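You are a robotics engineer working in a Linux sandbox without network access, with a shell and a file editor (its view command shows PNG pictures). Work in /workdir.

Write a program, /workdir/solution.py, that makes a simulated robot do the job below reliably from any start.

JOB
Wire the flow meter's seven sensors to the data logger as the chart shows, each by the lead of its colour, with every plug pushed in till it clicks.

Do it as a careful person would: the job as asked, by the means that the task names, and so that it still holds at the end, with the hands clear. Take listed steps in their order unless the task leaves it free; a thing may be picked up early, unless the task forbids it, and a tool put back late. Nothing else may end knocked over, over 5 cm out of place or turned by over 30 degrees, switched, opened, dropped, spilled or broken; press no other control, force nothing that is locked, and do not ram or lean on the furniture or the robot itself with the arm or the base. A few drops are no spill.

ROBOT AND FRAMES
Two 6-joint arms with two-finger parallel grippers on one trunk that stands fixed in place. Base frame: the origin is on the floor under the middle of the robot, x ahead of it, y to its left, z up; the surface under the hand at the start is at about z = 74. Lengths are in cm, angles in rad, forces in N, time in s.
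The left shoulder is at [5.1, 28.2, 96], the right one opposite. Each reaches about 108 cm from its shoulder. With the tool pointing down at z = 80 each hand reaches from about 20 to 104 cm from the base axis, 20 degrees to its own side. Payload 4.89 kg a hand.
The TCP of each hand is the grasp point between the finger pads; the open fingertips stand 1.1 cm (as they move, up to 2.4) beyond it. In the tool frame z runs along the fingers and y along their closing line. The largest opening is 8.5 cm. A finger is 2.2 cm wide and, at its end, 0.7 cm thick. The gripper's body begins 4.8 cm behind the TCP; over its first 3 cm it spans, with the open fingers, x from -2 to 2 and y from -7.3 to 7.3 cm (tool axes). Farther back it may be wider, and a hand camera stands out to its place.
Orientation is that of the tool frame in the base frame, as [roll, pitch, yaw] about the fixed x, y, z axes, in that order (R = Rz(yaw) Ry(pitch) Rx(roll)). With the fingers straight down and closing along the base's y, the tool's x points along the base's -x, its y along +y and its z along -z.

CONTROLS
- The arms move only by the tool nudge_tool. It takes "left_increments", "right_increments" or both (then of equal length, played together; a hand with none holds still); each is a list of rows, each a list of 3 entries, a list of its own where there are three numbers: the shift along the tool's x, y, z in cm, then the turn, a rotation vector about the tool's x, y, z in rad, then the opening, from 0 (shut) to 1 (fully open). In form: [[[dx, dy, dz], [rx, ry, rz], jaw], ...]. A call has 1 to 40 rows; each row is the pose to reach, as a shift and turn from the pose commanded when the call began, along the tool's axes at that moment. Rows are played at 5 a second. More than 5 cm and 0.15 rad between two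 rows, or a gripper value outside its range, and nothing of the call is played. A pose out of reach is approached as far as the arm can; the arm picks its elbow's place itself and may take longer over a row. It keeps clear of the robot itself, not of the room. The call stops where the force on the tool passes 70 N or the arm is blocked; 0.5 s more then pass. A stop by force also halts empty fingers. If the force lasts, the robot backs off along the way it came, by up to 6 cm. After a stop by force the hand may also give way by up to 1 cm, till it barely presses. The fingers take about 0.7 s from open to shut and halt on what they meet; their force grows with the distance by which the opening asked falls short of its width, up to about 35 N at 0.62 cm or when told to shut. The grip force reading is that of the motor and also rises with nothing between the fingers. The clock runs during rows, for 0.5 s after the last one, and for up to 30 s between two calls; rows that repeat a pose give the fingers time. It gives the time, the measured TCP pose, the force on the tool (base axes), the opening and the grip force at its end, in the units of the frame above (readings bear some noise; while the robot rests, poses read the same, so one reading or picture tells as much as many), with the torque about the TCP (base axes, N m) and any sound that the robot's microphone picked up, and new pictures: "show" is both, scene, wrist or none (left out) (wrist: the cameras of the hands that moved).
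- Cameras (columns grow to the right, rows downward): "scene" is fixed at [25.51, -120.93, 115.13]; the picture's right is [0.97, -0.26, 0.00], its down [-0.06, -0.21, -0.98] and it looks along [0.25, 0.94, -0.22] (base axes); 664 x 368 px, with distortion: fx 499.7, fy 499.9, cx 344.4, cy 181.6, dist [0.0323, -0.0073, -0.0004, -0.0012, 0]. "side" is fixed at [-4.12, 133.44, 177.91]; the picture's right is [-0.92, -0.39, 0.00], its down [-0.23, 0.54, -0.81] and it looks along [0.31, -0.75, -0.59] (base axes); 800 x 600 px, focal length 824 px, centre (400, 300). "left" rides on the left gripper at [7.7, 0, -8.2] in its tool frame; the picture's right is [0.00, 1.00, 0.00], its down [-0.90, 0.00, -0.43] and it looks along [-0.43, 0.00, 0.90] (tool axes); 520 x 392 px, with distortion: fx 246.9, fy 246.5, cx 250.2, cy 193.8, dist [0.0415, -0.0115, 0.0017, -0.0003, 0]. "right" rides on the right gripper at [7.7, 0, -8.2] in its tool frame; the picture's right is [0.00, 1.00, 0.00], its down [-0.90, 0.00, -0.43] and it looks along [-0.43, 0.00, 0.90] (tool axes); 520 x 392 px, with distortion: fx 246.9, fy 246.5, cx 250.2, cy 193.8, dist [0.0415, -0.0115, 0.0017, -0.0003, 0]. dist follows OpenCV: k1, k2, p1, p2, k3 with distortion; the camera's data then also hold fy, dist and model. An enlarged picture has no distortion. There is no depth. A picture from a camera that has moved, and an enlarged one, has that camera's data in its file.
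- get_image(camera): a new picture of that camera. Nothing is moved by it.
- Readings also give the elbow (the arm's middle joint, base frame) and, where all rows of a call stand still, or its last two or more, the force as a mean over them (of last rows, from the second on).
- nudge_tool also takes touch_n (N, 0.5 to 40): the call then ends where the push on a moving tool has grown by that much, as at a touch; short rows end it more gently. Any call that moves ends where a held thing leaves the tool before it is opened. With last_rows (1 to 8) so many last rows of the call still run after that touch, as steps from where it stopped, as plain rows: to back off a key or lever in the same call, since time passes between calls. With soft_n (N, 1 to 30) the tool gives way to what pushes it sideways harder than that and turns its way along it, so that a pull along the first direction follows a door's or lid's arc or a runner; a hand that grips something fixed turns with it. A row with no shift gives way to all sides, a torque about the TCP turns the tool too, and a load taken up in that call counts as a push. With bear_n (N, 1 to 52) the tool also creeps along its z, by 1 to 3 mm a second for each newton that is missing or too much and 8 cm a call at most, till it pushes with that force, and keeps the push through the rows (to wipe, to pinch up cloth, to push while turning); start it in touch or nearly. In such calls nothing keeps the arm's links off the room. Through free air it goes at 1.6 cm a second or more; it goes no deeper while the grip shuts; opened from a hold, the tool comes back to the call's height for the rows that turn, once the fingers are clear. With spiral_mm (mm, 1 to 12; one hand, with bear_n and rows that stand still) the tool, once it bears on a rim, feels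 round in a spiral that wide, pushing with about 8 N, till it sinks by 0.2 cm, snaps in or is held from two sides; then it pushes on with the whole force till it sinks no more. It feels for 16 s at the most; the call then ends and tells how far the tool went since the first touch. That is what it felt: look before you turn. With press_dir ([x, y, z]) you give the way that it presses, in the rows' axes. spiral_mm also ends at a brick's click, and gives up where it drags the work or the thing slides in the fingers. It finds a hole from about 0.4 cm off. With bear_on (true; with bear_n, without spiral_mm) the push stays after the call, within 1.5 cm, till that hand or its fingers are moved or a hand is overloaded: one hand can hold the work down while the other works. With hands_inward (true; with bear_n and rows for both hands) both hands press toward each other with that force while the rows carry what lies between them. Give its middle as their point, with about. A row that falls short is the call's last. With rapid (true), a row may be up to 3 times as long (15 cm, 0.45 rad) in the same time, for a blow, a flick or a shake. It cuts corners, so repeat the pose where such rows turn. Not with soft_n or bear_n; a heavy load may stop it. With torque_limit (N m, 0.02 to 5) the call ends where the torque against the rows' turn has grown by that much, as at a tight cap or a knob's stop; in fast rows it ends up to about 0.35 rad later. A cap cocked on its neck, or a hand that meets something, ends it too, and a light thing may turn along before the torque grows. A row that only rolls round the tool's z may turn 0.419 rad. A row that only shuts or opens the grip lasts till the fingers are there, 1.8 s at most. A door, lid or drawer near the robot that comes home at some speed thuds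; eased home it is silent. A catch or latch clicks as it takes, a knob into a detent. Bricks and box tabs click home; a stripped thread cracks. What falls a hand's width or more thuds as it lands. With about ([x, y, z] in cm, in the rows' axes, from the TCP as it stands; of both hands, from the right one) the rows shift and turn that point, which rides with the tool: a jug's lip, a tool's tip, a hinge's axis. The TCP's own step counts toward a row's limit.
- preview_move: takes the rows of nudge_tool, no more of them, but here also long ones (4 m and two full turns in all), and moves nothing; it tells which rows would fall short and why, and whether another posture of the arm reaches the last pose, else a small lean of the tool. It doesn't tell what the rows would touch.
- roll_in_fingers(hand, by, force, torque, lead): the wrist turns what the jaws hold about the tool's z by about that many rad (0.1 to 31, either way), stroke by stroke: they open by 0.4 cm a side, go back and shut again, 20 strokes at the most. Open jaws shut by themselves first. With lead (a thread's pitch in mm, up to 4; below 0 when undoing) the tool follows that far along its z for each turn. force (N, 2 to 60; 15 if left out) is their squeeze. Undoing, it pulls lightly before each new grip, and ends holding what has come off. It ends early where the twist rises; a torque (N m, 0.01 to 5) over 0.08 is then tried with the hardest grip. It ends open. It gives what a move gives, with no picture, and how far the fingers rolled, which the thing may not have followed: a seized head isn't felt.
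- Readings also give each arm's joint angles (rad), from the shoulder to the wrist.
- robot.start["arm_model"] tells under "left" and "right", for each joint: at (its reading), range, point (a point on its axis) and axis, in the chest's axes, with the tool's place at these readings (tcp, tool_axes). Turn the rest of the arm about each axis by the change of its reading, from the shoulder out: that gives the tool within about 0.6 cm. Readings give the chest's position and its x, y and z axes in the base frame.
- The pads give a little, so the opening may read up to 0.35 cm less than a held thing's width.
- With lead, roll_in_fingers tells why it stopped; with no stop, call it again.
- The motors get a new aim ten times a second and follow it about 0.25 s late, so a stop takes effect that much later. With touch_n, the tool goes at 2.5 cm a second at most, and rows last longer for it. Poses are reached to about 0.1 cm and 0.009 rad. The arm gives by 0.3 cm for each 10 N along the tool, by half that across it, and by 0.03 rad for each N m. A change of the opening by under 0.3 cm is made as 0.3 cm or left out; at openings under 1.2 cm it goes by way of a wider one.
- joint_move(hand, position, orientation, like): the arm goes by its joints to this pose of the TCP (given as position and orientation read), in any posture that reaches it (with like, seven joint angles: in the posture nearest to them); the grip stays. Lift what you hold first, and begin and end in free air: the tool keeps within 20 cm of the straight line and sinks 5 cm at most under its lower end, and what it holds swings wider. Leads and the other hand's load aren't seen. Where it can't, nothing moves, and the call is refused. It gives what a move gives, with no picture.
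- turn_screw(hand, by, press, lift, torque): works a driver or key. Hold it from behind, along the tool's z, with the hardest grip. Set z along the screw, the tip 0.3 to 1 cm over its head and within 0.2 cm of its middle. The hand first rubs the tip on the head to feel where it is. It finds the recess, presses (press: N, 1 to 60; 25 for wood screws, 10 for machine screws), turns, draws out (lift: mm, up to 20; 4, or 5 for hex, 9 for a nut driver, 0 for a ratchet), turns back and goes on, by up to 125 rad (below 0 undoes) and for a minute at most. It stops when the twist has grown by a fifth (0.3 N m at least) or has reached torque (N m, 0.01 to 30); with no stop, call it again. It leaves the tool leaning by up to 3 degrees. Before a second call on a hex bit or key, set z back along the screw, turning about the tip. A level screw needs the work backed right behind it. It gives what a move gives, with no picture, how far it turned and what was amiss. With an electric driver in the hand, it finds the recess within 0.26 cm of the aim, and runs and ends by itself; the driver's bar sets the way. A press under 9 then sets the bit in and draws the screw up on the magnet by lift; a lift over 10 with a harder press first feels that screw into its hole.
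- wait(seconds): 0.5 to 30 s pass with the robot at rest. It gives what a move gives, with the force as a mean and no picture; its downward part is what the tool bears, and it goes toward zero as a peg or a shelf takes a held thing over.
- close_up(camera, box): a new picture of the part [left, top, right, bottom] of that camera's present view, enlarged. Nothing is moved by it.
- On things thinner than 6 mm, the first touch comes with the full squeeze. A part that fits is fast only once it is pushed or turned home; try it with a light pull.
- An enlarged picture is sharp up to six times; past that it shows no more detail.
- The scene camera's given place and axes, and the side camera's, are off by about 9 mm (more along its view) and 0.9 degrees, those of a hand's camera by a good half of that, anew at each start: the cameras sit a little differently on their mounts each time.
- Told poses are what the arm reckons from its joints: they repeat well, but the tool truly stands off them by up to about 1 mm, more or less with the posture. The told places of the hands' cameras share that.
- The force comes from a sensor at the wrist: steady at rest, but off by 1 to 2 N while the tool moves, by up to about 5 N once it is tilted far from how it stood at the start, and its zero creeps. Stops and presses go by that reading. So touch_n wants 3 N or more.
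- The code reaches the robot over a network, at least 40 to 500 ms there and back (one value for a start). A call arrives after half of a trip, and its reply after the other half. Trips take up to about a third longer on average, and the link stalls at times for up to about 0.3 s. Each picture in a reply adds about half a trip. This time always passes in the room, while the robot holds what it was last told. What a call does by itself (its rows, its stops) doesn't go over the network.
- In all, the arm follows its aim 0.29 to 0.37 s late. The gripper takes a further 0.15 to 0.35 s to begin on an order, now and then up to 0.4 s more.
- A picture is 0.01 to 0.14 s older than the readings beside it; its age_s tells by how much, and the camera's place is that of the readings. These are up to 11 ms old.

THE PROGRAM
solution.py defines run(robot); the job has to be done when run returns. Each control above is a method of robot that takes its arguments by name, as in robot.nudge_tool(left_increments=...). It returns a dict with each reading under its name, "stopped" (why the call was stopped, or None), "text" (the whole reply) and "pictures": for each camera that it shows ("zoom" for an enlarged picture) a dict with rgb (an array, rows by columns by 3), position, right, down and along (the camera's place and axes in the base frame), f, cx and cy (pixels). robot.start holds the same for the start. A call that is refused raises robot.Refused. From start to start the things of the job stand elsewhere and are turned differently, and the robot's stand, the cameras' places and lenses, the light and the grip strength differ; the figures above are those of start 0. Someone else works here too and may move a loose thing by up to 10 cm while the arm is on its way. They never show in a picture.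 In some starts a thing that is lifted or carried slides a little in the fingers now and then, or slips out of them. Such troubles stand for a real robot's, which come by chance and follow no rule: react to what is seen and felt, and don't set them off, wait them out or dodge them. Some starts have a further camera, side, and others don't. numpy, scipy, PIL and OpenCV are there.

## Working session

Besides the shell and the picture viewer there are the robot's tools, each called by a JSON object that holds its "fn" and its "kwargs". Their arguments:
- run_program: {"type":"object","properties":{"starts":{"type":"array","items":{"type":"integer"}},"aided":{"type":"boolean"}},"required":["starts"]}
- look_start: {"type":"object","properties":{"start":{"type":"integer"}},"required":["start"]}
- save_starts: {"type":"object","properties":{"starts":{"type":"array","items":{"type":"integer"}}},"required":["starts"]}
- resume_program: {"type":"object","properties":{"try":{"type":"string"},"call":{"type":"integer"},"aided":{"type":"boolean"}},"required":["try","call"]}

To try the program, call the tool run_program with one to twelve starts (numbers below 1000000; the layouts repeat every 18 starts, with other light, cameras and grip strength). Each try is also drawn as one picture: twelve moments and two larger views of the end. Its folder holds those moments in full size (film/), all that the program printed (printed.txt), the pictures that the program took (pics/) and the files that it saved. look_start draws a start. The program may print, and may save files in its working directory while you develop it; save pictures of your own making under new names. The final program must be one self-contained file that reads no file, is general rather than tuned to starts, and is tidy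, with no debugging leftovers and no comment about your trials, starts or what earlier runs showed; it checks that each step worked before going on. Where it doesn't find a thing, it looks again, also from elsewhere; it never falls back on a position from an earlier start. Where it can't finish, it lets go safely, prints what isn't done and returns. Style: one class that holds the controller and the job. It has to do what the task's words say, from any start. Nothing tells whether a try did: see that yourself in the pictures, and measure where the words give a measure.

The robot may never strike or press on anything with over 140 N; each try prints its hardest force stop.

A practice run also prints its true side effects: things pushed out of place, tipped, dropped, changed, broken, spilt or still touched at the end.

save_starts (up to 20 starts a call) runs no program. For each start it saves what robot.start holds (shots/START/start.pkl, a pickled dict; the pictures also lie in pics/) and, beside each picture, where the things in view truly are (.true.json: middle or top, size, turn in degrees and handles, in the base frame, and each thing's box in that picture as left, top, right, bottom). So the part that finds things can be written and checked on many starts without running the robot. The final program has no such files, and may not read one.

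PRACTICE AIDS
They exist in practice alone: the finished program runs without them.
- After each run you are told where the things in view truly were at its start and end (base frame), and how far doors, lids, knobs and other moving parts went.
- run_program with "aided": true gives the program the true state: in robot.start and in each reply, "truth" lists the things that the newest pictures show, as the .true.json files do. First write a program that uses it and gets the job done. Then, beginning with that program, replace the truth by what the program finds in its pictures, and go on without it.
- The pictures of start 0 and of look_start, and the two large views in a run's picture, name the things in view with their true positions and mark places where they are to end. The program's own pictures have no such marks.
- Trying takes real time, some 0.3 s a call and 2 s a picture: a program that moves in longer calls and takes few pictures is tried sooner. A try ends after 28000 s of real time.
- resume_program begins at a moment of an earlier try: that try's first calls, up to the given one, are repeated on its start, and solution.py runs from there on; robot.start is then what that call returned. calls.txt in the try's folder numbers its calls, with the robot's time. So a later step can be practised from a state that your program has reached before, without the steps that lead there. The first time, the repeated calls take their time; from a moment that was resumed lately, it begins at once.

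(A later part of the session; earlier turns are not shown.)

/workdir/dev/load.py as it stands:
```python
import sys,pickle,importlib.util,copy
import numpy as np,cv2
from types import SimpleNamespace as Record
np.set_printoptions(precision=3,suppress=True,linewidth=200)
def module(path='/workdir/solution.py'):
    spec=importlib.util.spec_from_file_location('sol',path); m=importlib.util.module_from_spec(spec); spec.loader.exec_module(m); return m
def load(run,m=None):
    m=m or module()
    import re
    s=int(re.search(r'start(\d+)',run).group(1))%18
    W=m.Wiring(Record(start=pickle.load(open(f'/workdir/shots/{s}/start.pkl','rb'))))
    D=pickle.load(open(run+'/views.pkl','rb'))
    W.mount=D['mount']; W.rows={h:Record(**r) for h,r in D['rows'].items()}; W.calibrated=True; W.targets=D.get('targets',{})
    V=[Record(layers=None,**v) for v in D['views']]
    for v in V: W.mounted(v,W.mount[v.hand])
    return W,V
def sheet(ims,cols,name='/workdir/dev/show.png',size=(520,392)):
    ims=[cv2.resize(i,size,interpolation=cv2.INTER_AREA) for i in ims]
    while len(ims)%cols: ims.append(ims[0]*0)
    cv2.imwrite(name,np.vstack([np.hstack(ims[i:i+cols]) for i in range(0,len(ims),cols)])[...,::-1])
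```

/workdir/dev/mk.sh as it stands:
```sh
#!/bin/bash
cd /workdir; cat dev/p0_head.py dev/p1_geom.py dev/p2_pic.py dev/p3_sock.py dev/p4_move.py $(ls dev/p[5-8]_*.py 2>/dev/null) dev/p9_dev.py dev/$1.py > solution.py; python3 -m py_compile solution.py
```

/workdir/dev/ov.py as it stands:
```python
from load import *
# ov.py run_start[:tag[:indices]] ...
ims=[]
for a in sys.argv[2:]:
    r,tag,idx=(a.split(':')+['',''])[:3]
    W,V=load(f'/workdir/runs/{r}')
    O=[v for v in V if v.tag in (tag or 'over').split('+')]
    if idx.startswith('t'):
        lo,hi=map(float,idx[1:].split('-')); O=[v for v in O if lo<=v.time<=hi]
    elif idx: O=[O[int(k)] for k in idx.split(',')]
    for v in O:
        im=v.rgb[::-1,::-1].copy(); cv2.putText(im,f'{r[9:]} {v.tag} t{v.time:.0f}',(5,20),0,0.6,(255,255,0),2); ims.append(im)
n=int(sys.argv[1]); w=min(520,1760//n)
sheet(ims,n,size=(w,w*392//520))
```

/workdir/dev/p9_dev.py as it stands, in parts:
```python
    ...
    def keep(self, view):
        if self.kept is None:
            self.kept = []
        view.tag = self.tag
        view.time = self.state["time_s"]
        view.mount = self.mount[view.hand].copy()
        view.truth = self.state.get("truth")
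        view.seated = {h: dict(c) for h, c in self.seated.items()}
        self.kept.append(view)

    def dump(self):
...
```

{"fn": "run_program", "kwargs": {"starts": [0,1,13,2,3,4,6,7,11,14,17,8]}}

```text
start 0: the program ran to its end; ended at 665 s after 292 calls; force stops 0; side effects: none; picture: runs/012_start0/film.png
truly, at the start (base frame, cm): red lead middle [45.5, -1.7, 74.2]; red plug middle [45.6, 30.3, 74.7], turned 180.0 degrees; red plug middle [45.3, -33.7, 74.7], turned 0.0 degrees; yellow lead middle [54.3, 7.6, 74.2]; yellow plug middle [54.8, 39.5, 74.7], turned 179.0 degrees; yellow plug middle [53.9, -24.4, 74.7], turned -1.0 degrees; blue lead middle [62.8, -6.4, 74.2]; blue plug middle [63.5, 25.6, 74.7], turned 179.0 degrees; blue plug middle [62.1, -38.4, 74.7], turned -1.0 degrees; green lead middle [52.0, 0.7, 74.2]; green plug middle [52.0, 32.7, 74.7], turned -180.0 degrees; green plug middle [52.1, -31.3, 74.7], turned 0.0 degrees; white lead middle [60.8, 7.0, 74.2]; white plug middle [60.8, 39.0, 74.7], turned 180.0 degrees; white plug middle [60.8, -25.0, 74.7], turned 0.0 degrees; purple lead middle [50.4, 8.6, 74.2]
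truly, at the end (base frame, cm): red lead middle [52.7, 15.5, 75.2]; red plug middle [66.0, 36.5, 77.6], turned 92.0 degrees; red plug middle [65.8, -4.8, 77.5], turned 97.0 degrees; yellow lead middle [54.3, 8.3, 75.1]; yellow plug middle [66.0, 32.0, 77.6], turned 93.0 degrees; yellow plug middle [66.0, -12.5, 77.6], turned 90.0 degrees; blue lead middle [60.0, 9.3, 75.4]; blue plug middle [66.0, 27.5, 77.6], turned 91.0 degrees; blue plug middle [66.0, -0.8, 77.6], turned 89.0 degrees; green lead middle [53.4, 1.5, 75.2]; green plug middle [65.9, 23.0, 77.6], turned 93.0 degrees; green plug middle [66.0, -20.3, 77.6], turned 90.0 degrees; white lead middle [55.8, 8.5, 75.2]; white plug middle [66.0, 18.5, 77.6], turned 91.0 degrees; white plug middle [66.0, -8.6, 77.6], turned 90.0 degrees; purple lead middle [53.5, -7.0, 75.1]
lof+ lpf+ lwf+ lbf> lgf+ lrf> lbf+ lyf+ lrf+ rrs+ rbe> rbf+ rwf+ rys+ rof+ rgf+ rpf+

start 1: the program ran to its end; ended at 756 s after 318 calls; force stops 1, the hardest at 70 N; side effects: none; picture: runs/012_start1/film.png
truly, at the start (base frame, cm): red lead middle [39.0, -20.4, 74.2]; red plug middle [40.2, 11.5, 74.7], turned 180.0 degrees; red plug middle [39.9, -52.1, 74.7], turned 5.0 degrees; yellow lead middle [61.1, 1.2, 74.2]; yellow plug middle [60.0, 33.2, 74.7], turned -175.0 degrees; yellow plug middle [61.7, -30.7, 74.7], turned 2.0 degrees; blue lead middle [60.0, -7.5, 74.2]; blue plug middle [58.7, 24.5, 74.7], turned -177.0 degrees; blue plug middle [60.8, -39.4, 74.7], turned 1.0 degrees; green lead middle [48.1, -7.3, 74.2]; green plug middle [47.7, 24.7, 74.7], turned -179.0 degrees; green plug middle [48.5, -39.3, 74.7], turned 0.0 degrees; white lead middle [55.4, -1.4, 74.2]; white plug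 middle [55.3, 30.6, 74.7], turned -180.0 degrees; white plug middle [55.5, -33.4, 74.7], turned 0.0 degrees; purple lead middle [42.3, -12.6, 74.2]
truly, at the end (base frame, cm): red lead middle [47.7, 6.0, 75.6]; red plug middle [61.0, 26.5, 77.6], turned 91.0 degrees; red plug middle [61.0, -14.7, 77.6], turned 91.0 degrees; yellow lead middle [50.1, 1.6, 74.8]; yellow plug middle [61.0, 22.0, 77.6], turned 93.0 degrees; yellow plug middle [61.0, -22.5, 77.6], turned 90.0 degrees; blue lead middle [46.5, 5.6, 75.1]; blue plug middle [61.0, 17.5, 77.6], turned 92.0 degrees; blue plug middle [61.0, -10.9, 77.6], turned 91.0 degrees; green lead middle [48.2, -8.5, 75.5]; green plug middle [61.0, 13.0, 77.6], turned 92.0 degrees; green plug middle [61.0, -30.3, 77.6], turned 90.0 degrees; white lead middle [48.7, -4.2, 75.1]; white plug middle [61.0, 8.5, 77.5], turned 93.0 degrees; white plug middle [61.0, -18.7, 77.6], turned 91.0 degrees; purple lead middle [47.9, -16.5, 75.5]
lof+ lpf+ lwf+ lgf+ lbe> lbe> lbf+ lyf+ lrf+ rbe> rbf+ rrs+ rwb> rw? rwf+ rye> ryf+ rof+ rgf+ rpf+

start 13: the program ran to its end; ended at 793 s after 312 calls; force stops 0; side effects: none; picture: runs/012_start13/film.png
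truly, at the start (base frame, cm): red lead middle [46.8, -17.6, 74.2]; red plug middle [47.1, 14.3, 74.7], turned 179.0 degrees; red plug middle [46.4, -49.6, 74.7], turned -1.0 degrees; yellow lead middle [56.8, -0.5, 74.3]; yellow plug middle [55.8, 31.2, 74.7], turned 178.0 degrees; yellow plug middle [65.9, -30.3, 74.8], turned 26.0 degrees; blue lead middle [64.2, -10.3, 74.2]; blue plug middle [64.6, 21.7, 74.7], turned 179.0 degrees; blue plug middle [63.9, -42.2, 74.7], turned -1.0 degrees; green lead middle [53.2, -17.2, 74.2]; green plug middle [52.3, 14.8, 74.7], turned -178.0 degrees; green plug middle [54.7, -49.1, 74.7], turned 2.0 degrees; white lead middle [61.3, -1.4, 74.2]; white plug middle [62.7, 30.5, 74.7], turned 177.0 degrees; white plug middle [59.8, -33.4, 74.7], turned -3.0 degrees; purple lead middle [48.2, -1.3, 74.2]
truly, at the end (base frame, cm): red lead middle [52.9, 4.7, 75.2]; red plug middle [66.0, 26.5, 77.6], turned 92.0 degrees; red plug middle [66.0, -14.7, 77.6], turned 92.0 degrees; yellow lead middle [54.8, 1.6, 75.1]; yellow plug middle [66.0, 22.0, 77.6], turned 92.0 degrees; yellow plug middle [65.9, -22.5, 77.6], turned 89.0 degrees; blue lead middle [56.4, -1.7, 75.5]; blue plug middle [66.0, 17.5, 77.6], turned 91.0 degrees; blue plug middle [66.0, -10.8, 77.6], turned -89.0 degrees; green lead middle [54.1, -10.6, 75.2]; green plug middle [66.0, 13.0, 77.6], turned 92.0 degrees; green plug middle [65.9, -30.3, 77.6], turned 90.0 degrees; white lead middle [55.8, -4.2, 75.5]; white plug middle [66.0, 8.6, 77.6], turned 94.0 degrees; white plug middle [66.0, -18.6, 77.6], turned 90.0 degrees; purple lead middle [54.2, -17.5, 75.2]
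lof+ lpf+ lwf+ lrf> lgs+ lbe> lbf+ lrf+ lyf+ rrf+ rbe> rbf+ rwf+ rye> ryf+ rob> rof+ rpf+ rgf+

start 2: the program did not end by itself; ended at 358 s after 157 calls; force stops 0; side effects: flow red lead a is still touched; picture: runs/012_start2/film.png
truly, at the start (base frame, cm): red lead middle [61.9, -9.3, 74.2]; red plug middle [60.8, 22.6, 74.7], turned -178.0 degrees; red plug middle [62.9, -41.3, 74.7], turned 2.0 degrees; yellow lead middle [70.1, -2.6, 74.2]; yellow plug middle [69.3, 29.4, 74.7], turned -179.0 degrees; yellow plug middle [71.0, -34.5, 74.7], turned 1.0 degrees; blue lead middle [78.9, -10.1, 74.2]; blue plug middle [79.0, 21.8, 74.7], turned 180.0 degrees; blue plug middle [78.9, -42.1, 74.7], turned 0.0 degrees; green lead middle [67.4, -9.0, 74.2]; green plug middle [67.4, 23.0, 74.7], turned -180.0 degrees; green plug middle [67.4, -41.0, 74.7], turned 0.0 degrees; white lead middle [76.4, -2.0, 74.2]; white plug middle [77.1, 30.0, 74.7], turned 178.0 degrees; white plug middle [75.6, -33.9, 74.7], turned -2.0 degrees; purple lead middle [63.3, -1.5, 74.2]
truly, at the end (base frame, cm): red lead middle [65.7, 1.3, 75.0]; red plug middle [78.5, 26.5, 77.6], turned 90.0 degrees; red plug middle [61.4, -30.1, 74.7], turned -6.0 degrees; yellow lead middle [69.2, -2.6, 74.7]; yellow plug middle [81.0, 22.0, 77.6], turned 89.0 degrees; yellow plug middle [71.0, -33.8, 74.7], turned 7.0 degrees; blue lead middle [76.5, -8.0, 74.6]; blue plug middle [81.0, 17.5, 77.6], turned 93.0 degrees; blue plug middle [79.3, -39.4, 74.7], turned -1.0 degrees; green lead middle [67.9, -8.6, 74.7]; green plug middle [80.9, 13.0, 77.6], turned 91.0 degrees; green plug middle [67.4, -39.8, 74.7], turned 0.0 degrees; white lead middle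 [73.6, -9.3, 74.9]; white plug middle [81.0, 8.5, 77.6], turned 91.0 degrees; white plug middle [75.0, -37.7, 74.7], turned 169.0 degrees; purple lead middle [66.8, -9.9, 74.7]
lof+ lpf+ lwf+ lgf+ lbe> lbf+ lrf> lyf+

start 3: the program did not end by itself; ended at 401 s after 173 calls; force stops 0; side effects: flow red lead b is still touched; picture: runs/012_start3/film.png
truly, at the start (base frame, cm): red lead middle [61.9, -1.7, 74.2]; red plug middle [62.5, 30.3, 74.7], turned 179.0 degrees; red plug middle [61.3, -33.7, 74.7], turned -1.0 degrees; yellow lead middle [75.4, 14.3, 74.3]; yellow plug middle [69.1, 45.5, 74.7], turned -168.0 degrees; yellow plug middle [81.6, -16.5, 74.7], turned -7.0 degrees; blue lead middle [79.3, 0.6, 74.2]; blue plug middle [79.5, 32.3, 74.7], turned 172.0 degrees; blue plug middle [80.5, -30.9, 74.7], turned 13.0 degrees; green lead middle [68.7, 6.6, 74.2]; green plug middle [68.1, 38.5, 74.7], turned -179.0 degrees; green plug middle [69.4, -25.4, 74.7], turned 1.0 degrees; white lead middle [76.4, 6.6, 74.3]; white plug middle [77.3, 38.5, 74.7], turned 178.0 degrees; white plug middle [76.4, -25.2, 74.7], turned -1.0 degrees; purple lead middle [64.2, 8.4, 74.2]
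truly, at the end (base frame, cm): red lead middle [66.6, 15.5, 75.4]; red plug middle [81.0, 36.5, 77.6], turned 91.0 degrees; red plug middle [78.5, -4.7, 77.6], turned 89.0 degrees; yellow lead middle [74.3, 12.2, 74.8]; yellow plug middle [81.0, 32.0, 77.6], turned 90.0 degrees; yellow plug middle [81.6, -16.5, 74.7], turned -4.0 degrees; blue lead middle [78.1, 1.2, 74.6]; blue plug middle [81.0, 27.5, 77.6], turned 90.0 degrees; blue plug middle [80.5, -30.4, 74.7], turned 4.0 degrees; green lead middle [66.3, 3.8, 74.7]; green plug middle [81.0, 23.0, 77.6], turned 91.0 degrees; green plug middle [69.8, -26.0, 74.7], turned 9.0 degrees; white lead middle [71.2, 0.0, 74.7]; white plug middle [81.0, 18.5, 77.6], turned 93.0 degrees; white plug middle [76.8, -28.6, 74.7], turned -5.0 degrees; purple lead middle [68.1, -0.2, 74.7]
lof+ lpf+ lwf+ lgf+ lrf> lbe> lbf+ lyf+ lrf+

start 4: the program ran to its end; ended at 783 s after 303 calls; force stops 0; side effects: none; picture: runs/012_start4/film.png
truly, at the start (base frame, cm): red lead middle [46.2, -4.5, 74.2]; red plug middle [44.7, 27.4, 74.7], turned -177.0 degrees; red plug middle [47.8, -36.5, 74.7], turned 3.0 degrees; yellow lead middle [59.9, 13.1, 74.3]; yellow plug middle [54.2, 44.5, 74.7], turned -171.0 degrees; yellow plug middle [64.8, -18.4, 74.7], turned 5.0 degrees; blue lead middle [66.0, -3.1, 74.2]; blue plug middle [65.1, 28.8, 74.7], turned -178.0 degrees; blue plug middle [66.9, -35.1, 74.7], turned 2.0 degrees; green lead middle [52.4, 1.0, 74.2]; green plug middle [52.4, 33.0, 74.7], turned 180.0 degrees; green plug middle [52.4, -31.0, 74.7], turned 0.0 degrees; white lead middle [60.7, 9.5, 74.3]; white plug middle [61.7, 40.8, 74.7], turned 180.0 degrees; white plug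 middle [60.1, -21.8, 74.7], turned 9.0 degrees; purple lead middle [50.1, 10.0, 74.2]
truly, at the end (base frame, cm): red lead middle [52.7, 15.9, 75.3]; red plug middle [66.0, 36.5, 77.6], turned 91.0 degrees; red plug middle [66.0, -4.7, 77.6], turned 91.0 degrees; yellow lead middle [55.7, 7.5, 75.1]; yellow plug middle [65.9, 32.0, 77.6], turned 93.0 degrees; yellow plug middle [66.0, -12.5, 77.6], turned -91.0 degrees; blue lead middle [62.5, 5.3, 75.5]; blue plug middle [66.0, 27.5, 77.6], turned 93.0 degrees; blue plug middle [66.0, -0.8, 77.6], turned 90.0 degrees; green lead middle [53.6, 1.3, 75.1]; green plug middle [66.0, 23.0, 77.6], turned 91.0 degrees; green plug middle [66.0, -20.3, 77.6], turned 90.0 degrees; white lead middle [59.1, 4.8, 75.3]; white plug middle [66.0, 18.5, 77.6], turned 91.0 degrees; white plug middle [66.0, -8.7, 77.6], turned -93.0 degrees; purple lead middle [57.1, -4.7, 76.1]
lof+ lpf+ lwf+ lbe> lbf+ lgf+ lyf+ lrf+ rrf+ rwf+ rbe> rbf+ rye> ryf+ rof+ rps> rgf+ rpf+

start 6: the program did not end by itself; ended at 457 s after 201 calls; force stops 0; side effects: flow white lead b is still touched; picture: runs/012_start6/film.png
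truly, at the start (base frame, cm): red lead middle [51.8, -12.7, 74.2]; red plug middle [51.9, 19.2, 74.7], turned 180.0 degrees; red plug middle [51.8, -44.7, 74.7], turned 0.0 degrees; yellow lead middle [60.2, -3.0, 74.2]; yellow plug middle [60.2, 29.0, 74.7], turned -180.0 degrees; yellow plug middle [60.2, -35.0, 74.7], turned 0.0 degrees; blue lead middle [68.9, -12.0, 74.3]; blue plug middle [65.5, 19.3, 74.8], turned -163.0 degrees; blue plug middle [68.1, -43.9, 74.7], turned -1.0 degrees; green lead middle [57.2, -9.3, 74.2]; green plug middle [57.5, 22.7, 74.7], turned 179.0 degrees; green plug middle [56.8, -41.2, 74.7], turned -1.0 degrees; white lead middle [66.9, -4.3, 74.2]; white plug middle [68.6, 27.5, 74.7], turned -179.0 degrees; white plug middle [66.7, -36.0, 74.7], turned -2.0 degrees; purple lead middle [54.3, -2.5, 74.2]
truly, at the end (base frame, cm): red lead middle [57.6, 5.9, 75.6]; red plug middle [71.0, 26.5, 77.6], turned 91.0 degrees; red plug middle [71.0, -14.7, 77.6], turned 88.0 degrees; yellow lead middle [60.3, -2.4, 74.7]; yellow plug middle [71.0, 22.0, 77.6], turned 90.0 degrees; yellow plug middle [60.3, -34.0, 74.7], turned 1.0 degrees; blue lead middle [63.9, -0.6, 74.8]; blue plug middle [71.0, 17.5, 77.6], turned 91.0 degrees; blue plug middle [70.5, -28.6, 74.7], turned -14.0 degrees; green lead middle [57.3, -9.9, 74.7]; green plug middle [71.0, 13.0, 77.6], turned 91.0 degrees; green plug middle [56.9, -41.1, 74.7], turned 0.0 degrees; white lead middle [64.2, -7.6, 75.4]; white plug middle [71.0, 8.5, 77.6], turned 91.0 degrees; white plug middle [68.6, -18.6, 77.7], turned -92.0 degrees; purple lead middle [56.4, -9.6, 74.7]
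loc> lof+ lpf+ lwf+ lbf> lgf+ lrf> lbf+ lyf+ lrf+ rrf+

start 7: the program ran to its end; ended at 878 s after 359 calls; force stops 0; side effects: none; picture: runs/012_start7/film.png
truly, at the start (base frame, cm): red lead middle [56.5, -11.6, 74.2]; red plug middle [54.8, 20.3, 74.7], turned -177.0 degrees; red plug middle [58.1, -43.5, 74.7], turned 3.0 degrees; yellow lead middle [68.4, 4.3, 74.2]; yellow plug middle [72.4, 35.6, 74.7], turned -172.0 degrees; yellow plug middle [68.2, -26.6, 74.7], turned 23.0 degrees; blue lead middle [73.5, -10.5, 74.2]; blue plug middle [73.3, 21.4, 74.7], turned 180.0 degrees; blue plug middle [74.2, -42.1, 74.7], turned 9.0 degrees; green lead middle [63.7, -8.4, 74.2]; green plug middle [64.1, 23.6, 74.7], turned 175.0 degrees; green plug middle [64.5, -40.4, 74.7], turned 1.0 degrees; white lead middle [71.5, -1.2, 74.4]; white plug middle [67.5, 30.4, 74.7], turned 179.0 degrees; white plug middle [76.0, -32.8, 74.7], turned -1.0 degrees; purple lead middle [61.1, 2.1, 74.2]
truly, at the end (base frame, cm): red lead middle [62.6, 5.7, 75.5]; red plug middle [75.8, 26.5, 77.6], turned 94.0 degrees; red plug middle [75.9, -14.7, 77.6], turned 90.0 degrees; yellow lead middle [64.2, 1.2, 75.0]; yellow plug middle [76.0, 22.0, 77.6], turned 92.0 degrees; yellow plug middle [76.0, -22.5, 77.6], turned 91.0 degrees; blue lead middle [66.9, 2.9, 75.1]; blue plug middle [76.0, 17.5, 77.6], turned 91.0 degrees; blue plug middle [76.0, -10.9, 77.6], turned 91.0 degrees; green lead middle [63.6, -8.9, 75.2]; green plug middle [76.0, 13.0, 77.6], turned 92.0 degrees; green plug middle [76.0, -30.3, 77.6], turned 92.0 degrees; white lead middle [66.5, -8.2, 75.8]; white plug middle [76.0, 8.5, 77.6], turned 90.0 degrees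; white plug middle [76.0, -18.6, 77.6], turned -88.0 degrees; purple lead middle [63.3, -15.2, 75.4]
los+ lpf+ lwf+ lgf+ lbe> lbf+ lyf+ lrf+ rbe> rbf+ rrb> rrf- rrf+ rw? rys+ rof+ rwe0 rwe> rwf+ rpf> rgf+ rpf+

start 11: the program ran to its end; ended at 765 s after 301 calls; force stops 0; side effects: none; picture: runs/012_start11/film.png
truly, at the start (base frame, cm): red lead middle [65.6, 0.3, 74.2]; red plug middle [65.2, 32.3, 74.7], turned -179.0 degrees; red plug middle [65.9, -31.7, 74.7], turned 1.0 degrees; yellow lead middle [84.5, 13.8, 74.2]; yellow plug middle [81.9, 45.5, 74.7], turned -177.0 degrees; yellow plug middle [86.3, -17.9, 74.7], turned 4.0 degrees; blue lead middle [83.1, 1.0, 74.3]; blue plug middle [85.5, 32.7, 74.7], turned 173.0 degrees; blue plug middle [84.0, -30.9, 74.7], turned -1.0 degrees; green lead middle [74.1, -5.8, 74.2]; green plug middle [72.0, 26.2, 74.7], turned -176.0 degrees; green plug middle [76.3, -37.7, 74.7], turned 4.0 degrees; white lead middle [80.8, 7.0, 74.2]; white plug middle [80.8, 39.0, 74.7], turned 180.0 degrees; white plug middle [80.8, -25.0, 74.7], turned 0.0 degrees; purple lead middle [69.3, 11.1, 74.2]
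truly, at the end (base frame, cm): red lead middle [72.9, 14.5, 75.3]; red plug middle [86.0, 36.5, 77.6], turned 93.0 degrees; red plug middle [85.9, -4.7, 77.5], turned 94.0 degrees; yellow lead middle [79.1, 11.0, 75.0]; yellow plug middle [86.0, 32.0, 77.6], turned 92.0 degrees; yellow plug middle [86.0, -12.6, 77.6], turned 89.0 degrees; blue lead middle [77.9, 10.7, 75.3]; blue plug middle [86.0, 27.5, 77.6], turned 92.0 degrees; blue plug middle [86.0, -0.8, 77.6], turned 88.0 degrees; green lead middle [74.4, -0.9, 75.3]; green plug middle [86.0, 23.0, 77.6], turned 93.0 degrees; green plug middle [86.0, -20.3, 77.6], turned 91.0 degrees; white lead middle [77.9, 3.6, 75.4]; white plug middle [86.0, 18.5, 77.6], turned 91.0 degrees; white plug middle [86.0, -8.7, 77.6], turned 88.0 degrees; purple lead middle [74.1, -7.4, 75.3]
los+ lpf+ lws+ lgf+ lbe> lbf+ lyf+ lrf+ rrf+ rbe> rbf+ rws+ rye> ryf+ rps> rof+ rgf+ rpf+

start 14: the program did not end by itself; ended at 280 s after 123 calls; force stops 0; side effects: flow red lead a is still touched; picture: runs/012_start14/film.png
truly, at the start (base frame, cm): red lead middle [31.3, -49.1, 74.2]; red plug middle [31.4, -17.1, 74.7], turned 180.0 degrees; red plug middle [31.1, -81.1, 74.7], turned -1.0 degrees; yellow lead middle [51.7, -34.2, 74.2]; yellow plug middle [51.5, -2.2, 74.7], turned -180.0 degrees; yellow plug middle [51.8, -66.2, 74.7], turned 0.0 degrees; blue lead middle [50.0, -46.1, 74.2]; blue plug middle [49.3, -14.1, 74.7], turned -179.0 degrees; blue plug middle [50.8, -78.0, 74.7], turned 1.0 degrees; green lead middle [37.2, -49.6, 74.2]; green plug middle [38.0, -17.6, 74.7], turned 179.0 degrees; green plug middle [36.4, -81.5, 74.7], turned -2.0 degrees; white lead middle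 [46.3, -42.3, 74.2]; white plug middle [42.7, -10.8, 74.7], turned -166.0 degrees; white plug middle [48.2, -73.8, 74.7], turned -10.0 degrees; purple lead middle [33.1, -42.5, 74.2]
truly, at the end (base frame, cm): red lead middle [34.5, -38.5, 74.8]; red plug middle [48.5, -13.5, 77.6], turned 89.0 degrees; red plug middle [30.1, -69.8, 74.7], turned 0.0 degrees; yellow lead middle [51.7, -34.2, 74.2]; yellow plug middle [51.5, -2.2, 74.7], turned -180.0 degrees; yellow plug middle [51.8, -66.2, 74.7], turned 0.0 degrees; blue lead middle [45.8, -46.5, 74.7]; blue plug middle [51.0, -22.5, 77.6], turned 89.0 degrees; blue plug middle [50.8, -77.3, 74.7], turned 1.0 degrees; green lead middle [36.7, -49.3, 74.7]; green plug middle [51.0, -27.0, 77.6], turned 90.0 degrees; green plug middle [36.4, -80.4, 74.7], turned 4.0 degrees; white lead middle [39.1, -50.0, 74.8]; white plug middle [51.0, -31.5, 77.6], turned 91.0 degrees; white plug middle [48.9, -77.3, 74.7], turned 19.0 degrees; purple lead middle [30.2, -48.1, 74.2]
lof+ lpf+ lwf+ lgf+ lbe> lbf+

start 17: the program did not end by itself; ended at 636 s after 268 calls; force stops 1, the hardest at 70 N; side effects: flow green lead b is still touched; picture: runs/012_start17/film.png
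truly, at the start (base frame, cm): red lead middle [54.3, -10.7, 74.2]; red plug middle [52.3, 21.3, 74.7], turned -177.0 degrees; red plug middle [56.3, -42.6, 74.7], turned 3.0 degrees; yellow lead middle [59.4, 3.3, 74.2]; yellow plug middle [58.9, 35.3, 74.7], turned -179.0 degrees; yellow plug middle [60.0, -28.6, 74.7], turned 1.0 degrees; blue lead middle [72.6, -17.4, 74.3]; blue plug middle [67.7, 14.2, 74.7], turned -170.0 degrees; blue plug middle [76.3, -49.2, 74.7], turned 7.0 degrees; green lead middle [69.4, 7.7, 74.2]; green plug middle [70.0, 39.1, 74.7], turned 180.0 degrees; green plug middle [70.0, -23.5, 74.7], turned 10.0 degrees; white lead middle [64.2, 5.0, 74.2]; white plug middle [63.0, 37.0, 74.7], turned -178.0 degrees; white plug middle [65.3, -26.9, 74.7], turned 2.0 degrees; purple lead middle [52.0, -1.2, 74.2]
truly, at the end (base frame, cm): red lead middle [57.6, 10.9, 75.3]; red plug middle [71.0, 31.5, 77.5], turned 94.0 degrees; red plug middle [71.0, -9.7, 77.6], turned 90.0 degrees; yellow lead middle [59.2, 4.5, 75.1]; yellow plug middle [71.0, -17.5, 77.6], turned 89.0 degrees; blue lead middle [69.9, -6.7, 75.8]; blue plug middle [70.9, 22.4, 77.6], turned 93.0 degrees; blue plug middle [74.0, -38.5, 75.0], turned 37.0 degrees; green lead middle [62.8, -1.1, 75.4]; green plug middle [68.7, -25.2, 77.7], turned -90.0 degrees; white lead middle [59.5, -3.0, 75.2]; white plug middle [71.0, 13.5, 77.6], turned 92.0 degrees; white plug middle [71.0, -13.7, 77.6], turned -91.0 degrees; purple lead middle [51.2, -6.0, 74.6]; purple plug middle [71.0, 9.0, 77.6], turned 89.0 degrees; purple plug middle [53.3, -33.5, 74.7], turned 19.0 degrees
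los+ lbf> lpf+ lwf+ lrf> lgf+ lbs+ lyf+ lrf+ rrf+ rws+ rbe0 rbe0 rb? rge> ryf+ rof+

start 8: the program ran to its end; ended at 879 s after 357 calls; force stops 0; side effects: none; picture: runs/012_start8/film.png
truly, at the start (base frame, cm): red lead middle [49.9, -15.7, 74.2]; red plug middle [46.3, 16.0, 74.7], turned -174.0 degrees; red plug middle [52.6, -47.5, 74.7], turned 5.0 degrees; yellow lead middle [54.5, -2.0, 74.2]; yellow plug middle [54.6, 30.0, 74.7], turned -180.0 degrees; yellow plug middle [54.6, -33.9, 74.7], turned 0.0 degrees; blue lead middle [61.8, -15.9, 74.3]; blue plug middle [66.3, 15.2, 74.7], turned 154.0 degrees; blue plug middle [60.3, -47.8, 74.7], turned -4.0 degrees; green lead middle [50.2, -12.9, 74.4]; green plug middle [51.5, 18.0, 74.7], turned -167.0 degrees; green plug middle [48.3, -43.8, 74.7], turned 12.0 degrees; white lead middle [64.7, -4.3, 74.2]; white plug middle [62.5, 27.1, 74.7], turned 168.0 degrees; white plug middle [66.2, -36.1, 74.7], turned 3.0 degrees; purple lead middle [51.5, 0.8, 74.4]
truly, at the end (base frame, cm): red lead middle [53.4, 3.7, 75.1]; red plug middle [66.0, 26.5, 77.6], turned 93.0 degrees; red plug middle [66.0, -14.8, 77.6], turned 91.0 degrees; yellow lead middle [54.9, -0.9, 75.0]; yellow plug middle [66.0, 22.0, 77.6], turned 93.0 degrees; yellow plug middle [66.0, -22.6, 77.6], turned 91.0 degrees; blue lead middle [59.5, 0.2, 75.3]; blue plug middle [66.0, 17.5, 77.6], turned 91.0 degrees; blue plug middle [66.0, -10.9, 77.6], turned 91.0 degrees; green lead middle [53.9, -7.6, 75.2]; green plug middle [65.9, 13.0, 77.6], turned 92.0 degrees; green plug middle [66.0, -30.3, 77.6], turned 91.0 degrees; white lead middle [61.1, -7.0, 74.9]; white plug middle [65.9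, 8.5, 77.6], turned 91.0 degrees; white plug middle [65.8, -34.4, 74.7], turned 168.0 degrees; purple lead middle [53.2, -16.5, 75.3]
lof+ lpf+ lbe> lwf+ lrf> lgf+ lbf+ lyf+ lrf+ rbe> rb? rbf+ ryf+ rof+ rwe0 rre> rrf+ rwe0 rwe0 rpf> rgf+ rpf+ rw? rw? gave up
Not clicked home in the data logger: white.
```

```bash
free -m; cat /sys/fs/cgroup/memory.max /sys/fs/cgroup/memory.events /sys/fs/cgroup/memory.peak 2>/dev/null; dmesg 2>/dev/null | tail -5; cd /workdir/runs; for s in 2 3 6 14 17 0 8; do ls -l --time-style=full-iso 012_start$s/trace.txt 012_start$s/views.pkl 2>&1| cut -c24-; tail -n1 012_start$s/printed.txt | cut -c1-200; echo; done; df -h /workdir | tail -1; du -sh /workdir/runs
```

```text
               total        used        free      shared  buff/cache   available
Mem:            3984         338        3400          13         468        3646
Swap:              0           0           0
start2/views.pkl': No such file or directory
t 14349 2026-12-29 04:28:03.747668522 +0000 012_start2/trace.txt
lof+ lpf+ lwf+ lgf+ lbe> lbf+ lrf> lyf+ 

start3/views.pkl': No such file or directory
t 16589 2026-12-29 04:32:32.615679863 +0000 012_start3/trace.txt
lof+ lpf+ lwf+ lgf+ lrf> lbe> lbf+ lyf+ lrf+ 

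start6/views.pkl': No such file or directory
t 18872 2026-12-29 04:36:28.571689815 +0000 012_start6/trace.txt
loc> lof+ lpf+ lwf+ lbf> lgf+ lrf> lbf+ lyf+ lrf+ rrf+ 

start14/views.pkl': No such file or directory
t 11594 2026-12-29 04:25:38.019662376 +0000 012_start14/trace.txt
lof+ lpf+ lwf+ lgf+ lbe> lbf+ 

start17/views.pkl': No such file or directory
t 26325 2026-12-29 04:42:01.175703843 +0000 012_start17/trace.txt
los+ lbf> lpf+ lwf+ lrf> lgf+ lbs+ lyf+ lrf+ rrf+ rws+ rbe0 rbe0 rb? rge> ryf+ rof+ 

t    29100 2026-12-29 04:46:54.279716206 +0000 012_start0/trace.txt
t 36744817 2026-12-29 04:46:54.303716207 +0000 012_start0/views.pkl
lof+ lpf+ lwf+ lbf> lgf+ lrf> lbf+ lyf+ lrf+ rrs+ rbe> rbf+ rwf+ rys+ rof+ rgf+ rpf+ 

t    33575 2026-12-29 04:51:22.413126984 +0000 012_start8/trace.txt
t 50830347 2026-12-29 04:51:22.435727516 +0000 012_start8/views.pkl
Not clicked home in the data logger: white.

/dev/vda        252G  3.3G   78G   4% /
1.6G	/workdir/runs
```

```bash
cd /workdir/dev; python3 - <<'EOF'
s=open('p9_dev.py').read()
s=s.replace("        self.kept.append(view)\n","        self.kept.append(Record(**dict(vars(view), layers=None)))\n")
open('p9_dev.py','w').write(s)
EOF
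cd ../runs; cat 012_*/trace.txt | grep "# .* pushed" | awk '{print $5,$8}' | sort | uniq -c; grep -h "# .* pushed.*False" 012_*/trace.txt | awk '{print $4,$5,$6,$7}' | tr '\n' ';'; echo; grep -n "70 N\|passed\|blocked" 012_*/trace.txt | cut -c1-250; grep -c pop 012_*/trace.txt | grep -v ":0"
```

```text
     45 20 False
     89 20 True
     45 32 True
orange 20 0.1 0.58;blue 20 0.1 0.36;white 20 -0.03 0.41;purple 20 0.09 0.41;white 20 0.1 0.42;blue 20 0.1 0.46;yellow 20 -0.01 0.52;orange 20 0.1 0.42;purple 20 0.03 0.4;green 20 -0.03 0.44;blue 20 0.1 0.63;red 20 0.1 0.42;red 20 0.06 0.34;white 20 0.1 0.49;orange 20 0.1 0.54;purple 20 0.09 0.38;orange 20 0.1 0.47;yellow 20 -0.05 0.42;red 20 0.07 0.38;purple 20 0.04 0.39;blue 20 0.1 0.46;orange 20 -0.06 0.45;purple 20 0.07 0.4;white 20 0.06 0.42;green 20 -0.04 0.29;blue 20 0.02 0.37;yellow 20 0.02 0.45;red 20 0.1 0.44;orange 20 0.1 0.48;white 20 0.09 0.46;blue 20 -0.07 0.42;white 20 0.08 0.39;yellow 20 0.1 0.59;orange 20 0.05 0.42;orange 20 -0.02 0.52;purple 20 -0.09 0.36;white 20 0.1 0.43;orange 20 -0.11 0.61;green 20 0.03 0.34;purple 20 0.01 0.34;yellow 20 0.01 0.4;red 20 -0.2 0.29;blue 20 -0.02 0.31;yellow 20 0.08 0.53;orange 20 0.07 0.58;
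012_start1/trace.txt:91:pick l 198.9 [58.5, 24.27, 77.26] [3.14, 0.103, -3.101] F [-0.5, -0.9, 1.9] w 3.84 1.0   stopped in row 1 (left hand): the force on the tool passed its limit at 70 N (the readings are from after the 
012_start17/trace.txt:218:hover r 505.3 [73.54, -38.88, 84.45] [3.128, 0.099, -2.389] F [-0.2, 0.0, 3.9] w 5.04 0.9   stopped in row 10 (right hand): the force on the tool passed its limit at 70 N (the readings are from after th
```

```bash
cd /workdir/runs; cat 012_*/trace.txt | grep -o "stopped in row [0-9]* ([a-z]* hand): .\{40\}" | sed 's/.*hand): //' | sort | uniq -c; grep -h "stands" 012_*/trace.txt | awk '{printf "%s %s %s; ", substr($4,1,1),$5,$8} NR%14==0{print ""}'
```

```text
    162 the force on the tool changed by as much
      2 the force on the tool passed its limit a
      2 the held thing left the tool; the comman
r -0.01 0.97; b -0.16 0.93; w -0.19 0.76; y -0.18 0.98; o -0.07 0.97; g -0.19 0.77; p -0.13 0.65; o -0.1 0.95; p -0.06 0.72; w -0.12 0.83; g 0.01 0.79; b -0.13 0.91; y -0.11 0.98; r -0.08 0.93; 
b -0.15 0.91; r -0.11 0.93; w -0.22 0.71; y -0.19 0.84; o -0.24 0.92; g -0.2 0.63; p -0.14 0.4; o -0.16 0.82; p -0.12 0.49; w -0.29 0.75; g -0.17 0.72; b -0.31 0.82; y -0.24 0.53; r -0.17 0.91; 
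r -0.0 0.93; b -0.19 0.91; w -0.01 0.69; y -0.19 0.98; o -0.25 0.97; g -0.17 0.72; p -0.15 0.53; o -0.26 0.94; p -0.13 0.68; w -0.16 0.72; g -0.11 0.82; b -0.24 0.95; y -0.25 1.0; r -0.29 0.97; 
r -0.31 0.93; b -0.25 0.93; w -0.15 0.76; y -0.19 0.97; o -0.18 0.97; p -0.19 0.51; g -0.1 0.68; o -0.21 0.88; p -0.14 0.59; w -0.24 0.75; g -0.24 0.74; b -0.12 0.91; r -0.09 0.94; y -0.13 0.97; 
r -0.21 0.96; w -0.03 0.76; b -0.17 0.93; y -0.16 0.98; o -0.11 0.99; g -0.13 0.77; p -0.18 0.64; o -0.24 0.96; p -0.17 0.71; w -0.13 0.82; b -0.15 0.93; g -0.17 0.79; y -0.08 0.98; r -0.19 0.96; 
b -0.19 0.89; r -0.15 0.93; y -0.1 0.98; o -0.16 0.97; w -0.14 0.8; g -0.17 0.68; p -0.15 0.47; o -0.15 0.82; p -0.24 0.59; w -0.11 0.82; g -0.08 0.77; b -0.11 0.9; y -0.2 0.96; r 0.04 0.92; 
```

```bash
cd /workdir/runs; sed -n 86,102p 012_start1/trace.txt | cut -c1-250; echo; sed -n 196,222p 012_start17/trace.txt | cut -c1-230; echo; grep -B4 -A2 "left the tool" 012_*/trace.txt | cut -c1-200
```

```text
# 190.9 plugs left [('y', [-2.5, 20.1], 1.7), ('b', [-3.8, 11.3], 1.6), ('r', [-22.3, -1.6], 1.6)]
hover l 193.4 [58.42, 24.32, 82.5] [-3.141, 0.091, -3.095] F [-0.3, 0.2, 0.3] w 5.04 0.1   
# 193.4 take blue [] ('ends', 4.1, 0.0)
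pick l 195.3 [58.49, 24.2, 79.4] [3.136, 0.103, -3.103] F [0.4, -0.1, 0.3] w 5.04 0.2   
pick l 197.6 [58.46, 24.29, 77.19] [-3.14, 0.107, -3.103] F [0.3, 0.2, 0.3] w 5.04 0.0   
pick l 198.9 [58.5, 24.27, 77.26] [3.14, 0.103, -3.101] F [-0.5, -0.9, 1.9] w 3.84 1.0   stopped in row 1 (left hand): the force on the tool passed its limit at 70 N (the readings are from after the 
shift l 201.9 [55.2, 24.27, 78.91] [3.142, 0.105, -3.101] F [0.6, 0.3, -0.4] w 0.0 25.5   
shift l 203.7 [55.2, 24.29, 77.15] [3.142, 0.105, -3.101] F [0.4, 0.2, 0.2] w 0.0 25.7   
shift l 205.4 [55.2, 24.29, 77.14] [3.142, 0.105, -3.101] F [0.4, 0.4, 0.0] w 5.04 0.1   
shift l 207.4 [55.03, 24.28, 83.47] [3.142, 0.105, -3.101] F [0.0, 0.7, -0.3] w 5.04 0.1   
over l 208.9 [53.95, 21.04, 94.92] [-3.14, -0.099, -3.14] F [0.0, 0.0, 0.0] w 8.52 0.2   
# 208.9 plugs left [('y', [-2.5, 20.1], 1.7), ('b', [-3.7, 10.4], 1.6), ('r', [-22.3, -1.7], 1.6)]
hover l 211.6 [58.46, 23.35, 82.43] [-3.141, 0.094, -3.14] F [0.2, 1.0, -0.1] w 5.04 0.1   
# 211.6 take blue [] ('ends', 4.1, 0.0)
pick l 213.4 [58.56, 23.31, 79.48] [-3.138, 0.107, -3.14] F [0.6, 0.4, 0.0] w 5.04 0.1   
pick l 215.7 [58.6, 23.3, 77.22] [3.136, 0.1, -3.14] F [0.2, 0.0, -0.2] w 5.04 0.0   
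pick l 217.3 [58.61, 23.31, 77.44] [3.136, 0.1, 3.142] F [-0.8, 0.8, 5.1] w 3.0 32.9   

push r 464.7 [70.5, -13.59, 79.97] [3.141, 0.068, 3.142] F [-1.7, 0.3, -0.9] w 1.4 32.6   
push r 466.1 [70.53, -13.53, 79.96] [3.135, 0.072, -3.141] F [-0.3, 0.7, -0.6] w 2.28 0.0   
push r 467.5 [70.4, -13.56, 83.47] [3.135, 0.072, -3.141] F [-0.5, 1.0, -0.5] w 2.28 0.0   
over r 469.6 [63.93, -27.31, 95.05] [-3.138, -0.098, -3.14] F [-0.6, 1.0, 0.0] w 8.52 0.0   
# 469.6 plugs right [('o', [-9.3, -25.2], -1.6), ('b', [1.6, -18.9], -1.1), ('p', [-19.2, -13.8], -1.3), ('y', [-12.7, -8.3], -1.4), ('g', [-4.3, -3.7], -1.5)]
hover r 474.7 [73.54, -38.92, 82.46] [-3.141, 0.101, -2.354] F [0.3, 1.0, -0.1] w 5.04 0.1   
# 474.7 take blue [] ('ends', 5.61, 0.0)
pick r 476.6 [73.19, -38.6, 79.44] [3.14, 0.101, -2.434] F [-0.5, 1.0, 0.1] w 5.04 0.0   
pick r 478.9 [73.15, -38.63, 77.91] [3.14, 0.101, -2.443] F [-0.4, 0.2, 0.2] w 5.04 0.1   stopped in row 8 (right hand): the force on the tool changed by as much as was asked; the commanded pose now l
pick r 480.8 [73.13, -38.56, 78.02] [-3.14, 0.094, -2.442] F [-1.4, 0.5, 3.3] w 0.0 23.9   
pick r 482.4 [73.14, -38.69, 77.87] [3.14, 0.096, -2.438] F [-1.7, -1.5, 0.4] w 4.96 0.1   
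pick r 484.3 [73.04, -38.68, 83.5] [-3.141, 0.094, -2.442] F [-0.4, 1.0, 0.1] w 4.96 0.1   
over r 486.6 [64.0, -27.47, 94.95] [3.14, -0.096, -3.14] F [0.0, 1.0, -0.2] w 8.52 0.0   
# 486.6 plugs right [('o', [-9.3, -25.3], -1.6), ('b', [1.6, -19.0], -1.1), ('p', [-19.2, -13.8], -1.3), ('y', [-12.6, -8.3], -1.5), ('g', [-4.3, -3.8], -1.5)]
hover r 491.5 [73.36, -38.87, 82.44] [3.14, 0.103, -2.398] F [0.3, 0.6, 0.9] w 5.04 0.0   
# 491.5 take blue [] ('ends', 8.55, 0.0)
pick r 493.4 [73.09, -38.67, 79.46] [3.14, 0.098, -2.471] F [-4.3, -0.4, 2.4] w 5.08 0.9   
pick r 495.3 [73.04, -38.63, 78.47] [-3.141, 0.098, -2.471] F [-1.2, 0.6, -0.5] w 5.04 0.2   stopped in row 6 (right hand): the force on the tool changed by as much as was asked; the commanded pose now l
pick r 496.4 [73.08, -38.67, 78.48] [-3.14, 0.099, -2.47] F [-2.7, 0.3, -0.4] w 5.04 0.4   
pick r 498.2 [73.05, -38.76, 83.4] [-3.142, 0.098, -2.471] F [0.2, 1.0, -0.1] w 5.04 0.1   
over r 500.3 [63.97, -27.23, 94.99] [-3.138, -0.096, 3.133] F [-0.8, 0.5, 0.0] w 8.52 0.1   
# 500.3 plugs right [('o', [-9.3, -25.2], -1.6), ('b', [1.6, -19.0], -1.1), ('p', [-19.2, -13.8], -1.3), ('y', [-12.6, -8.3], -1.5), ('g', [-4.3, -3.8], -1.5)]
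hover r 505.3 [73.54, -38.88, 84.45] [3.128, 0.099, -2.389] F [-0.2, 0.0, 3.9] w 5.04 0.9   stopped in row 10 (right hand): the force on the tool passed its limit at 70 N (the readings are from after th
# 505.3 take blue [] None
over r 507.3 [63.96, -27.38, 94.87] [-3.135, -0.098, 3.138] F [-0.5, 1.1, -0.5] w 8.52 0.1   
# 507.3 plugs right [('o', [-9.3, -25.2], -1.6), ('b', [1.6, -19.0], -1.1), ('p', [-19.2, -13.8], -1.3), ('y', [-12.6, -8.3], -1.4), ('g', [-4.3, -3.7], -1.5)]
hover r 510.3 [68.0, -23.06, 82.53] [3.14, 0.094, -3.049] F [-0.4, 0.5, 0.0] w 5.04 0.0   

012_start8/trace.txt-hover r 629.1 [65.44, -36.2, 82.47] [3.136, 0.097, 3.13] F [-0.4, 0.8, 0.1] w 5.0 0.1   
012_start8/trace.txt-# 629.1 take white [] ('ends', 5.88, 0.0)
012_start8/trace.txt-pick r 631.6 [65.32, -36.3, 79.36] [-3.14, 0.171, -2.896] F [-0.1, 0.2, 0.2] w 5.0 0.0   
012_start8/trace.txt-pick r 634.2 [65.33, -36.34, 77.12] [-3.14, 0.171, -2.896] F [-0.5, 0.3, 0.3] w 5.0 0.1   
012_start8/trace.txt:pick r 636.6 [65.3, -36.5, 77.9] [-3.131, 0.167, -2.896] F [-0.7, -0.3, 1.1] w 0.0 31.6   stopped in row 1 (right hand): the held thing left the tool; the commanded pose is now th
012_start8/trace.txt-pick r 638.8 [65.3, -36.5, 77.8] [-3.133, 0.167, -2.896] F [-0.4, 0.2, -0.1] w 5.0 0.0   
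012_start8/trace.txt-pick r 640.7 [65.1, -36.62, 83.49] [-3.131, 0.169, -2.896] F [-0.3, 0.1, -0.9] w 5.0 0.1   
--
012_start8/trace.txt-hover r 718.7 [65.4, -35.03, 82.43] [-3.138, 0.164, 3.028] F [-0.4, 0.5, 0.3] w 5.04 0.0   
012_start8/trace.txt-# 718.7 take white [] ('ends', 8.55, 0.0)
012_start8/trace.txt-pick r 721.1 [65.27, -35.47, 79.4] [3.14, 0.1, -2.957] F [0.0, 0.4, 0.2] w 5.04 0.0   
012_start8/trace.txt-pick r 723.7 [65.31, -35.5, 77.22] [-3.138, 0.103, -2.956] F [-0.3, 0.5, 0.4] w 5.04 0.0   
012_start8/trace.txt:pick r 725.6 [65.31, -35.64, 77.84] [-3.129, 0.106, -2.957] F [-0.9, 0.8, 0.8] w 0.0 31.8   stopped in row 1 (right hand): the held thing left the tool; the commanded pose is now 
012_start8/trace.txt-pick r 727.5 [65.33, -35.67, 77.82] [-3.131, 0.106, -2.957] F [0.1, 0.7, -0.2] w 5.0 0.1   
012_start8/trace.txt-pick r 729.5 [65.15, -35.7, 83.48] [-3.131, 0.106, -2.957] F [-0.2, 0.2, -0.5] w 5.0 0.1   
```

```bash
cd /workdir/dev; grep -A4 "take white" ../runs/012_start8/trace.txt | tail -22 | cut -c1-170;  grep -A4 "take white" ../runs/012_start7/trace.txt | tail -20 | cut -c1-170; grep "take white" ../runs/012_start1/trace.txt; python3 ov.py 3 012_start8:over:0 012_start8:over+hover:t585-612 012_start8:over+hover:t850-880
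```

```text
pick r 634.2 [65.33, -36.34, 77.12] [-3.14, 0.171, -2.896] F [-0.5, 0.3, 0.3] w 5.0 0.1   
pick r 636.6 [65.3, -36.5, 77.9] [-3.131, 0.167, -2.896] F [-0.7, -0.3, 1.1] w 0.0 31.6   stopped in row 1 (right hand): the held thing left the tool; the commanded pose 
pick r 638.8 [65.3, -36.5, 77.8] [-3.133, 0.167, -2.896] F [-0.4, 0.2, -0.1] w 5.0 0.0   
--
# 718.7 take white [] ('ends', 8.55, 0.0)
pick r 721.1 [65.27, -35.47, 79.4] [3.14, 0.1, -2.957] F [0.0, 0.4, 0.2] w 5.04 0.0   
pick r 723.7 [65.31, -35.5, 77.22] [-3.138, 0.103, -2.956] F [-0.3, 0.5, 0.4] w 5.04 0.0   
pick r 725.6 [65.31, -35.64, 77.84] [-3.129, 0.106, -2.957] F [-0.9, 0.8, 0.8] w 0.0 31.8   stopped in row 1 (right hand): the held thing left the tool; the commanded pos
pick r 727.5 [65.33, -35.67, 77.82] [-3.131, 0.106, -2.957] F [0.1, 0.7, -0.2] w 5.0 0.1   
--
# 739.3 take white [] ('ends', 11.83, 0.0)
pick r 741.6 [65.01, -35.31, 79.43] [-3.141, 0.166, -2.87] F [0.1, 0.4, 0.0] w 5.0 0.1   
pick r 744.3 [64.94, -35.36, 77.18] [-3.14, 0.172, -2.871] F [0.0, 0.4, 0.1] w 5.0 0.0   
pick r 746.2 [65.01, -35.57, 77.81] [-3.133, 0.176, -2.871] F [-1.3, -4.7, 13.0] w 0.0 32.3   
pick r 748.7 [65.0, -35.58, 77.76] [-3.131, 0.176, -2.869] F [-0.4, 0.3, 0.1] w 5.0 0.1   
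--
# 869.1 take white [] None
over r 872.0 [59.03, -32.49, 95.0] [3.14, -0.106, -3.135] F [0.6, 0.8, -0.1] w 8.53 0.0   
# 872.0 plugs right [('w', [-1.4, -9.7], -1.7)]
# 872.0 take white [] None
hover l 875.1 [38.05, 71.92, 108.07] [-3.14, 0.001, -2.637] F [0.1, 0.5, 0.8] w 8.53 0.1   
hover r 878.5 [37.9, -71.93, 108.06] [3.138, 0.002, 2.639] F [0.2, 1.0, -0.3] w 8.53 0.0   
hover r 558.7 [67.71, -26.11, 82.47] [3.141, 0.082, 1.997] F [-0.2, 0.5, 0.1] w 2.24 0.0   
# 558.7 take yellow [] ('shallow', 2.91, 0.0)
--
# 673.1 take white [] ('ends', 6.15, 0.0)
pick r 675.4 [74.4, -35.39, 79.39] [-3.138, 0.25, -2.775] F [-0.9, 0.9, 0.5] w 5.0 0.0   
pick r 677.9 [74.44, -35.36, 77.09] [3.136, 0.253, -2.777] F [-0.7, 1.6, 0.4] w 5.0 0.1   
pick r 680.1 [74.51, -35.5, 77.62] [-3.141, 0.256, -2.777] F [-2.2, -1.8, 10.3] w 0.0 26.2   
pick r 682.6 [74.48, -35.5, 77.58] [-3.141, 0.256, -2.777] F [-0.4, 1.1, 0.2] w 5.04 0.1   
--
# 689.8 take white [] ('ends', 8.6, 0.0)
pick r 692.0 [75.44, -33.47, 79.48] [3.138, 0.105, 3.065] F [-0.5, 0.9, 0.3] w 5.04 0.0   
pick r 694.6 [75.57, -33.49, 77.25] [-3.136, 0.098, 3.066] F [-1.4, 1.0, 0.2] w 5.04 0.1   
pick r 696.5 [75.57, -33.53, 77.44] [-3.136, 0.1, 3.07] F [-1.9, 0.3, 4.8] w 3.08 36.5   
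shift r 701.0 [68.95, -33.7, 78.72] [3.142, 0.103, -2.974] F [-1.5, 0.8, -0.2] w 3.08 36.5   
--
# 714.0 take white [] ('full', 0.0, 0.0)
pick r 716.2 [69.5, -33.38, 79.39] [-3.14, 0.176, 1.18] F [-1.0, 0.2, -0.2] w 2.17 0.1   
pick r 719.1 [69.51, -33.34, 76.75] [3.14, 0.164, 1.18] F [-1.2, 0.0, 0.4] w 2.17 0.0   
pick r 720.9 [69.52, -33.35, 76.76] [3.14, 0.164, 1.171] F [-1.2, -0.2, 0.0] w 1.4 36.8   
carry r 729.9 [71.61, -22.78, 83.75] [-3.14, 0.162, 2.434] F [-1.0, 0.2, -1.2] w 1.4 37.2   
# 117.3 take white [] ('full', 0.0, 0.0)
# 454.8 take white [] ('boot', 3.6, 2.4)
# 481.4 take white [] None
# 491.2 take white [] ('full', 0.56, 0.0)
```

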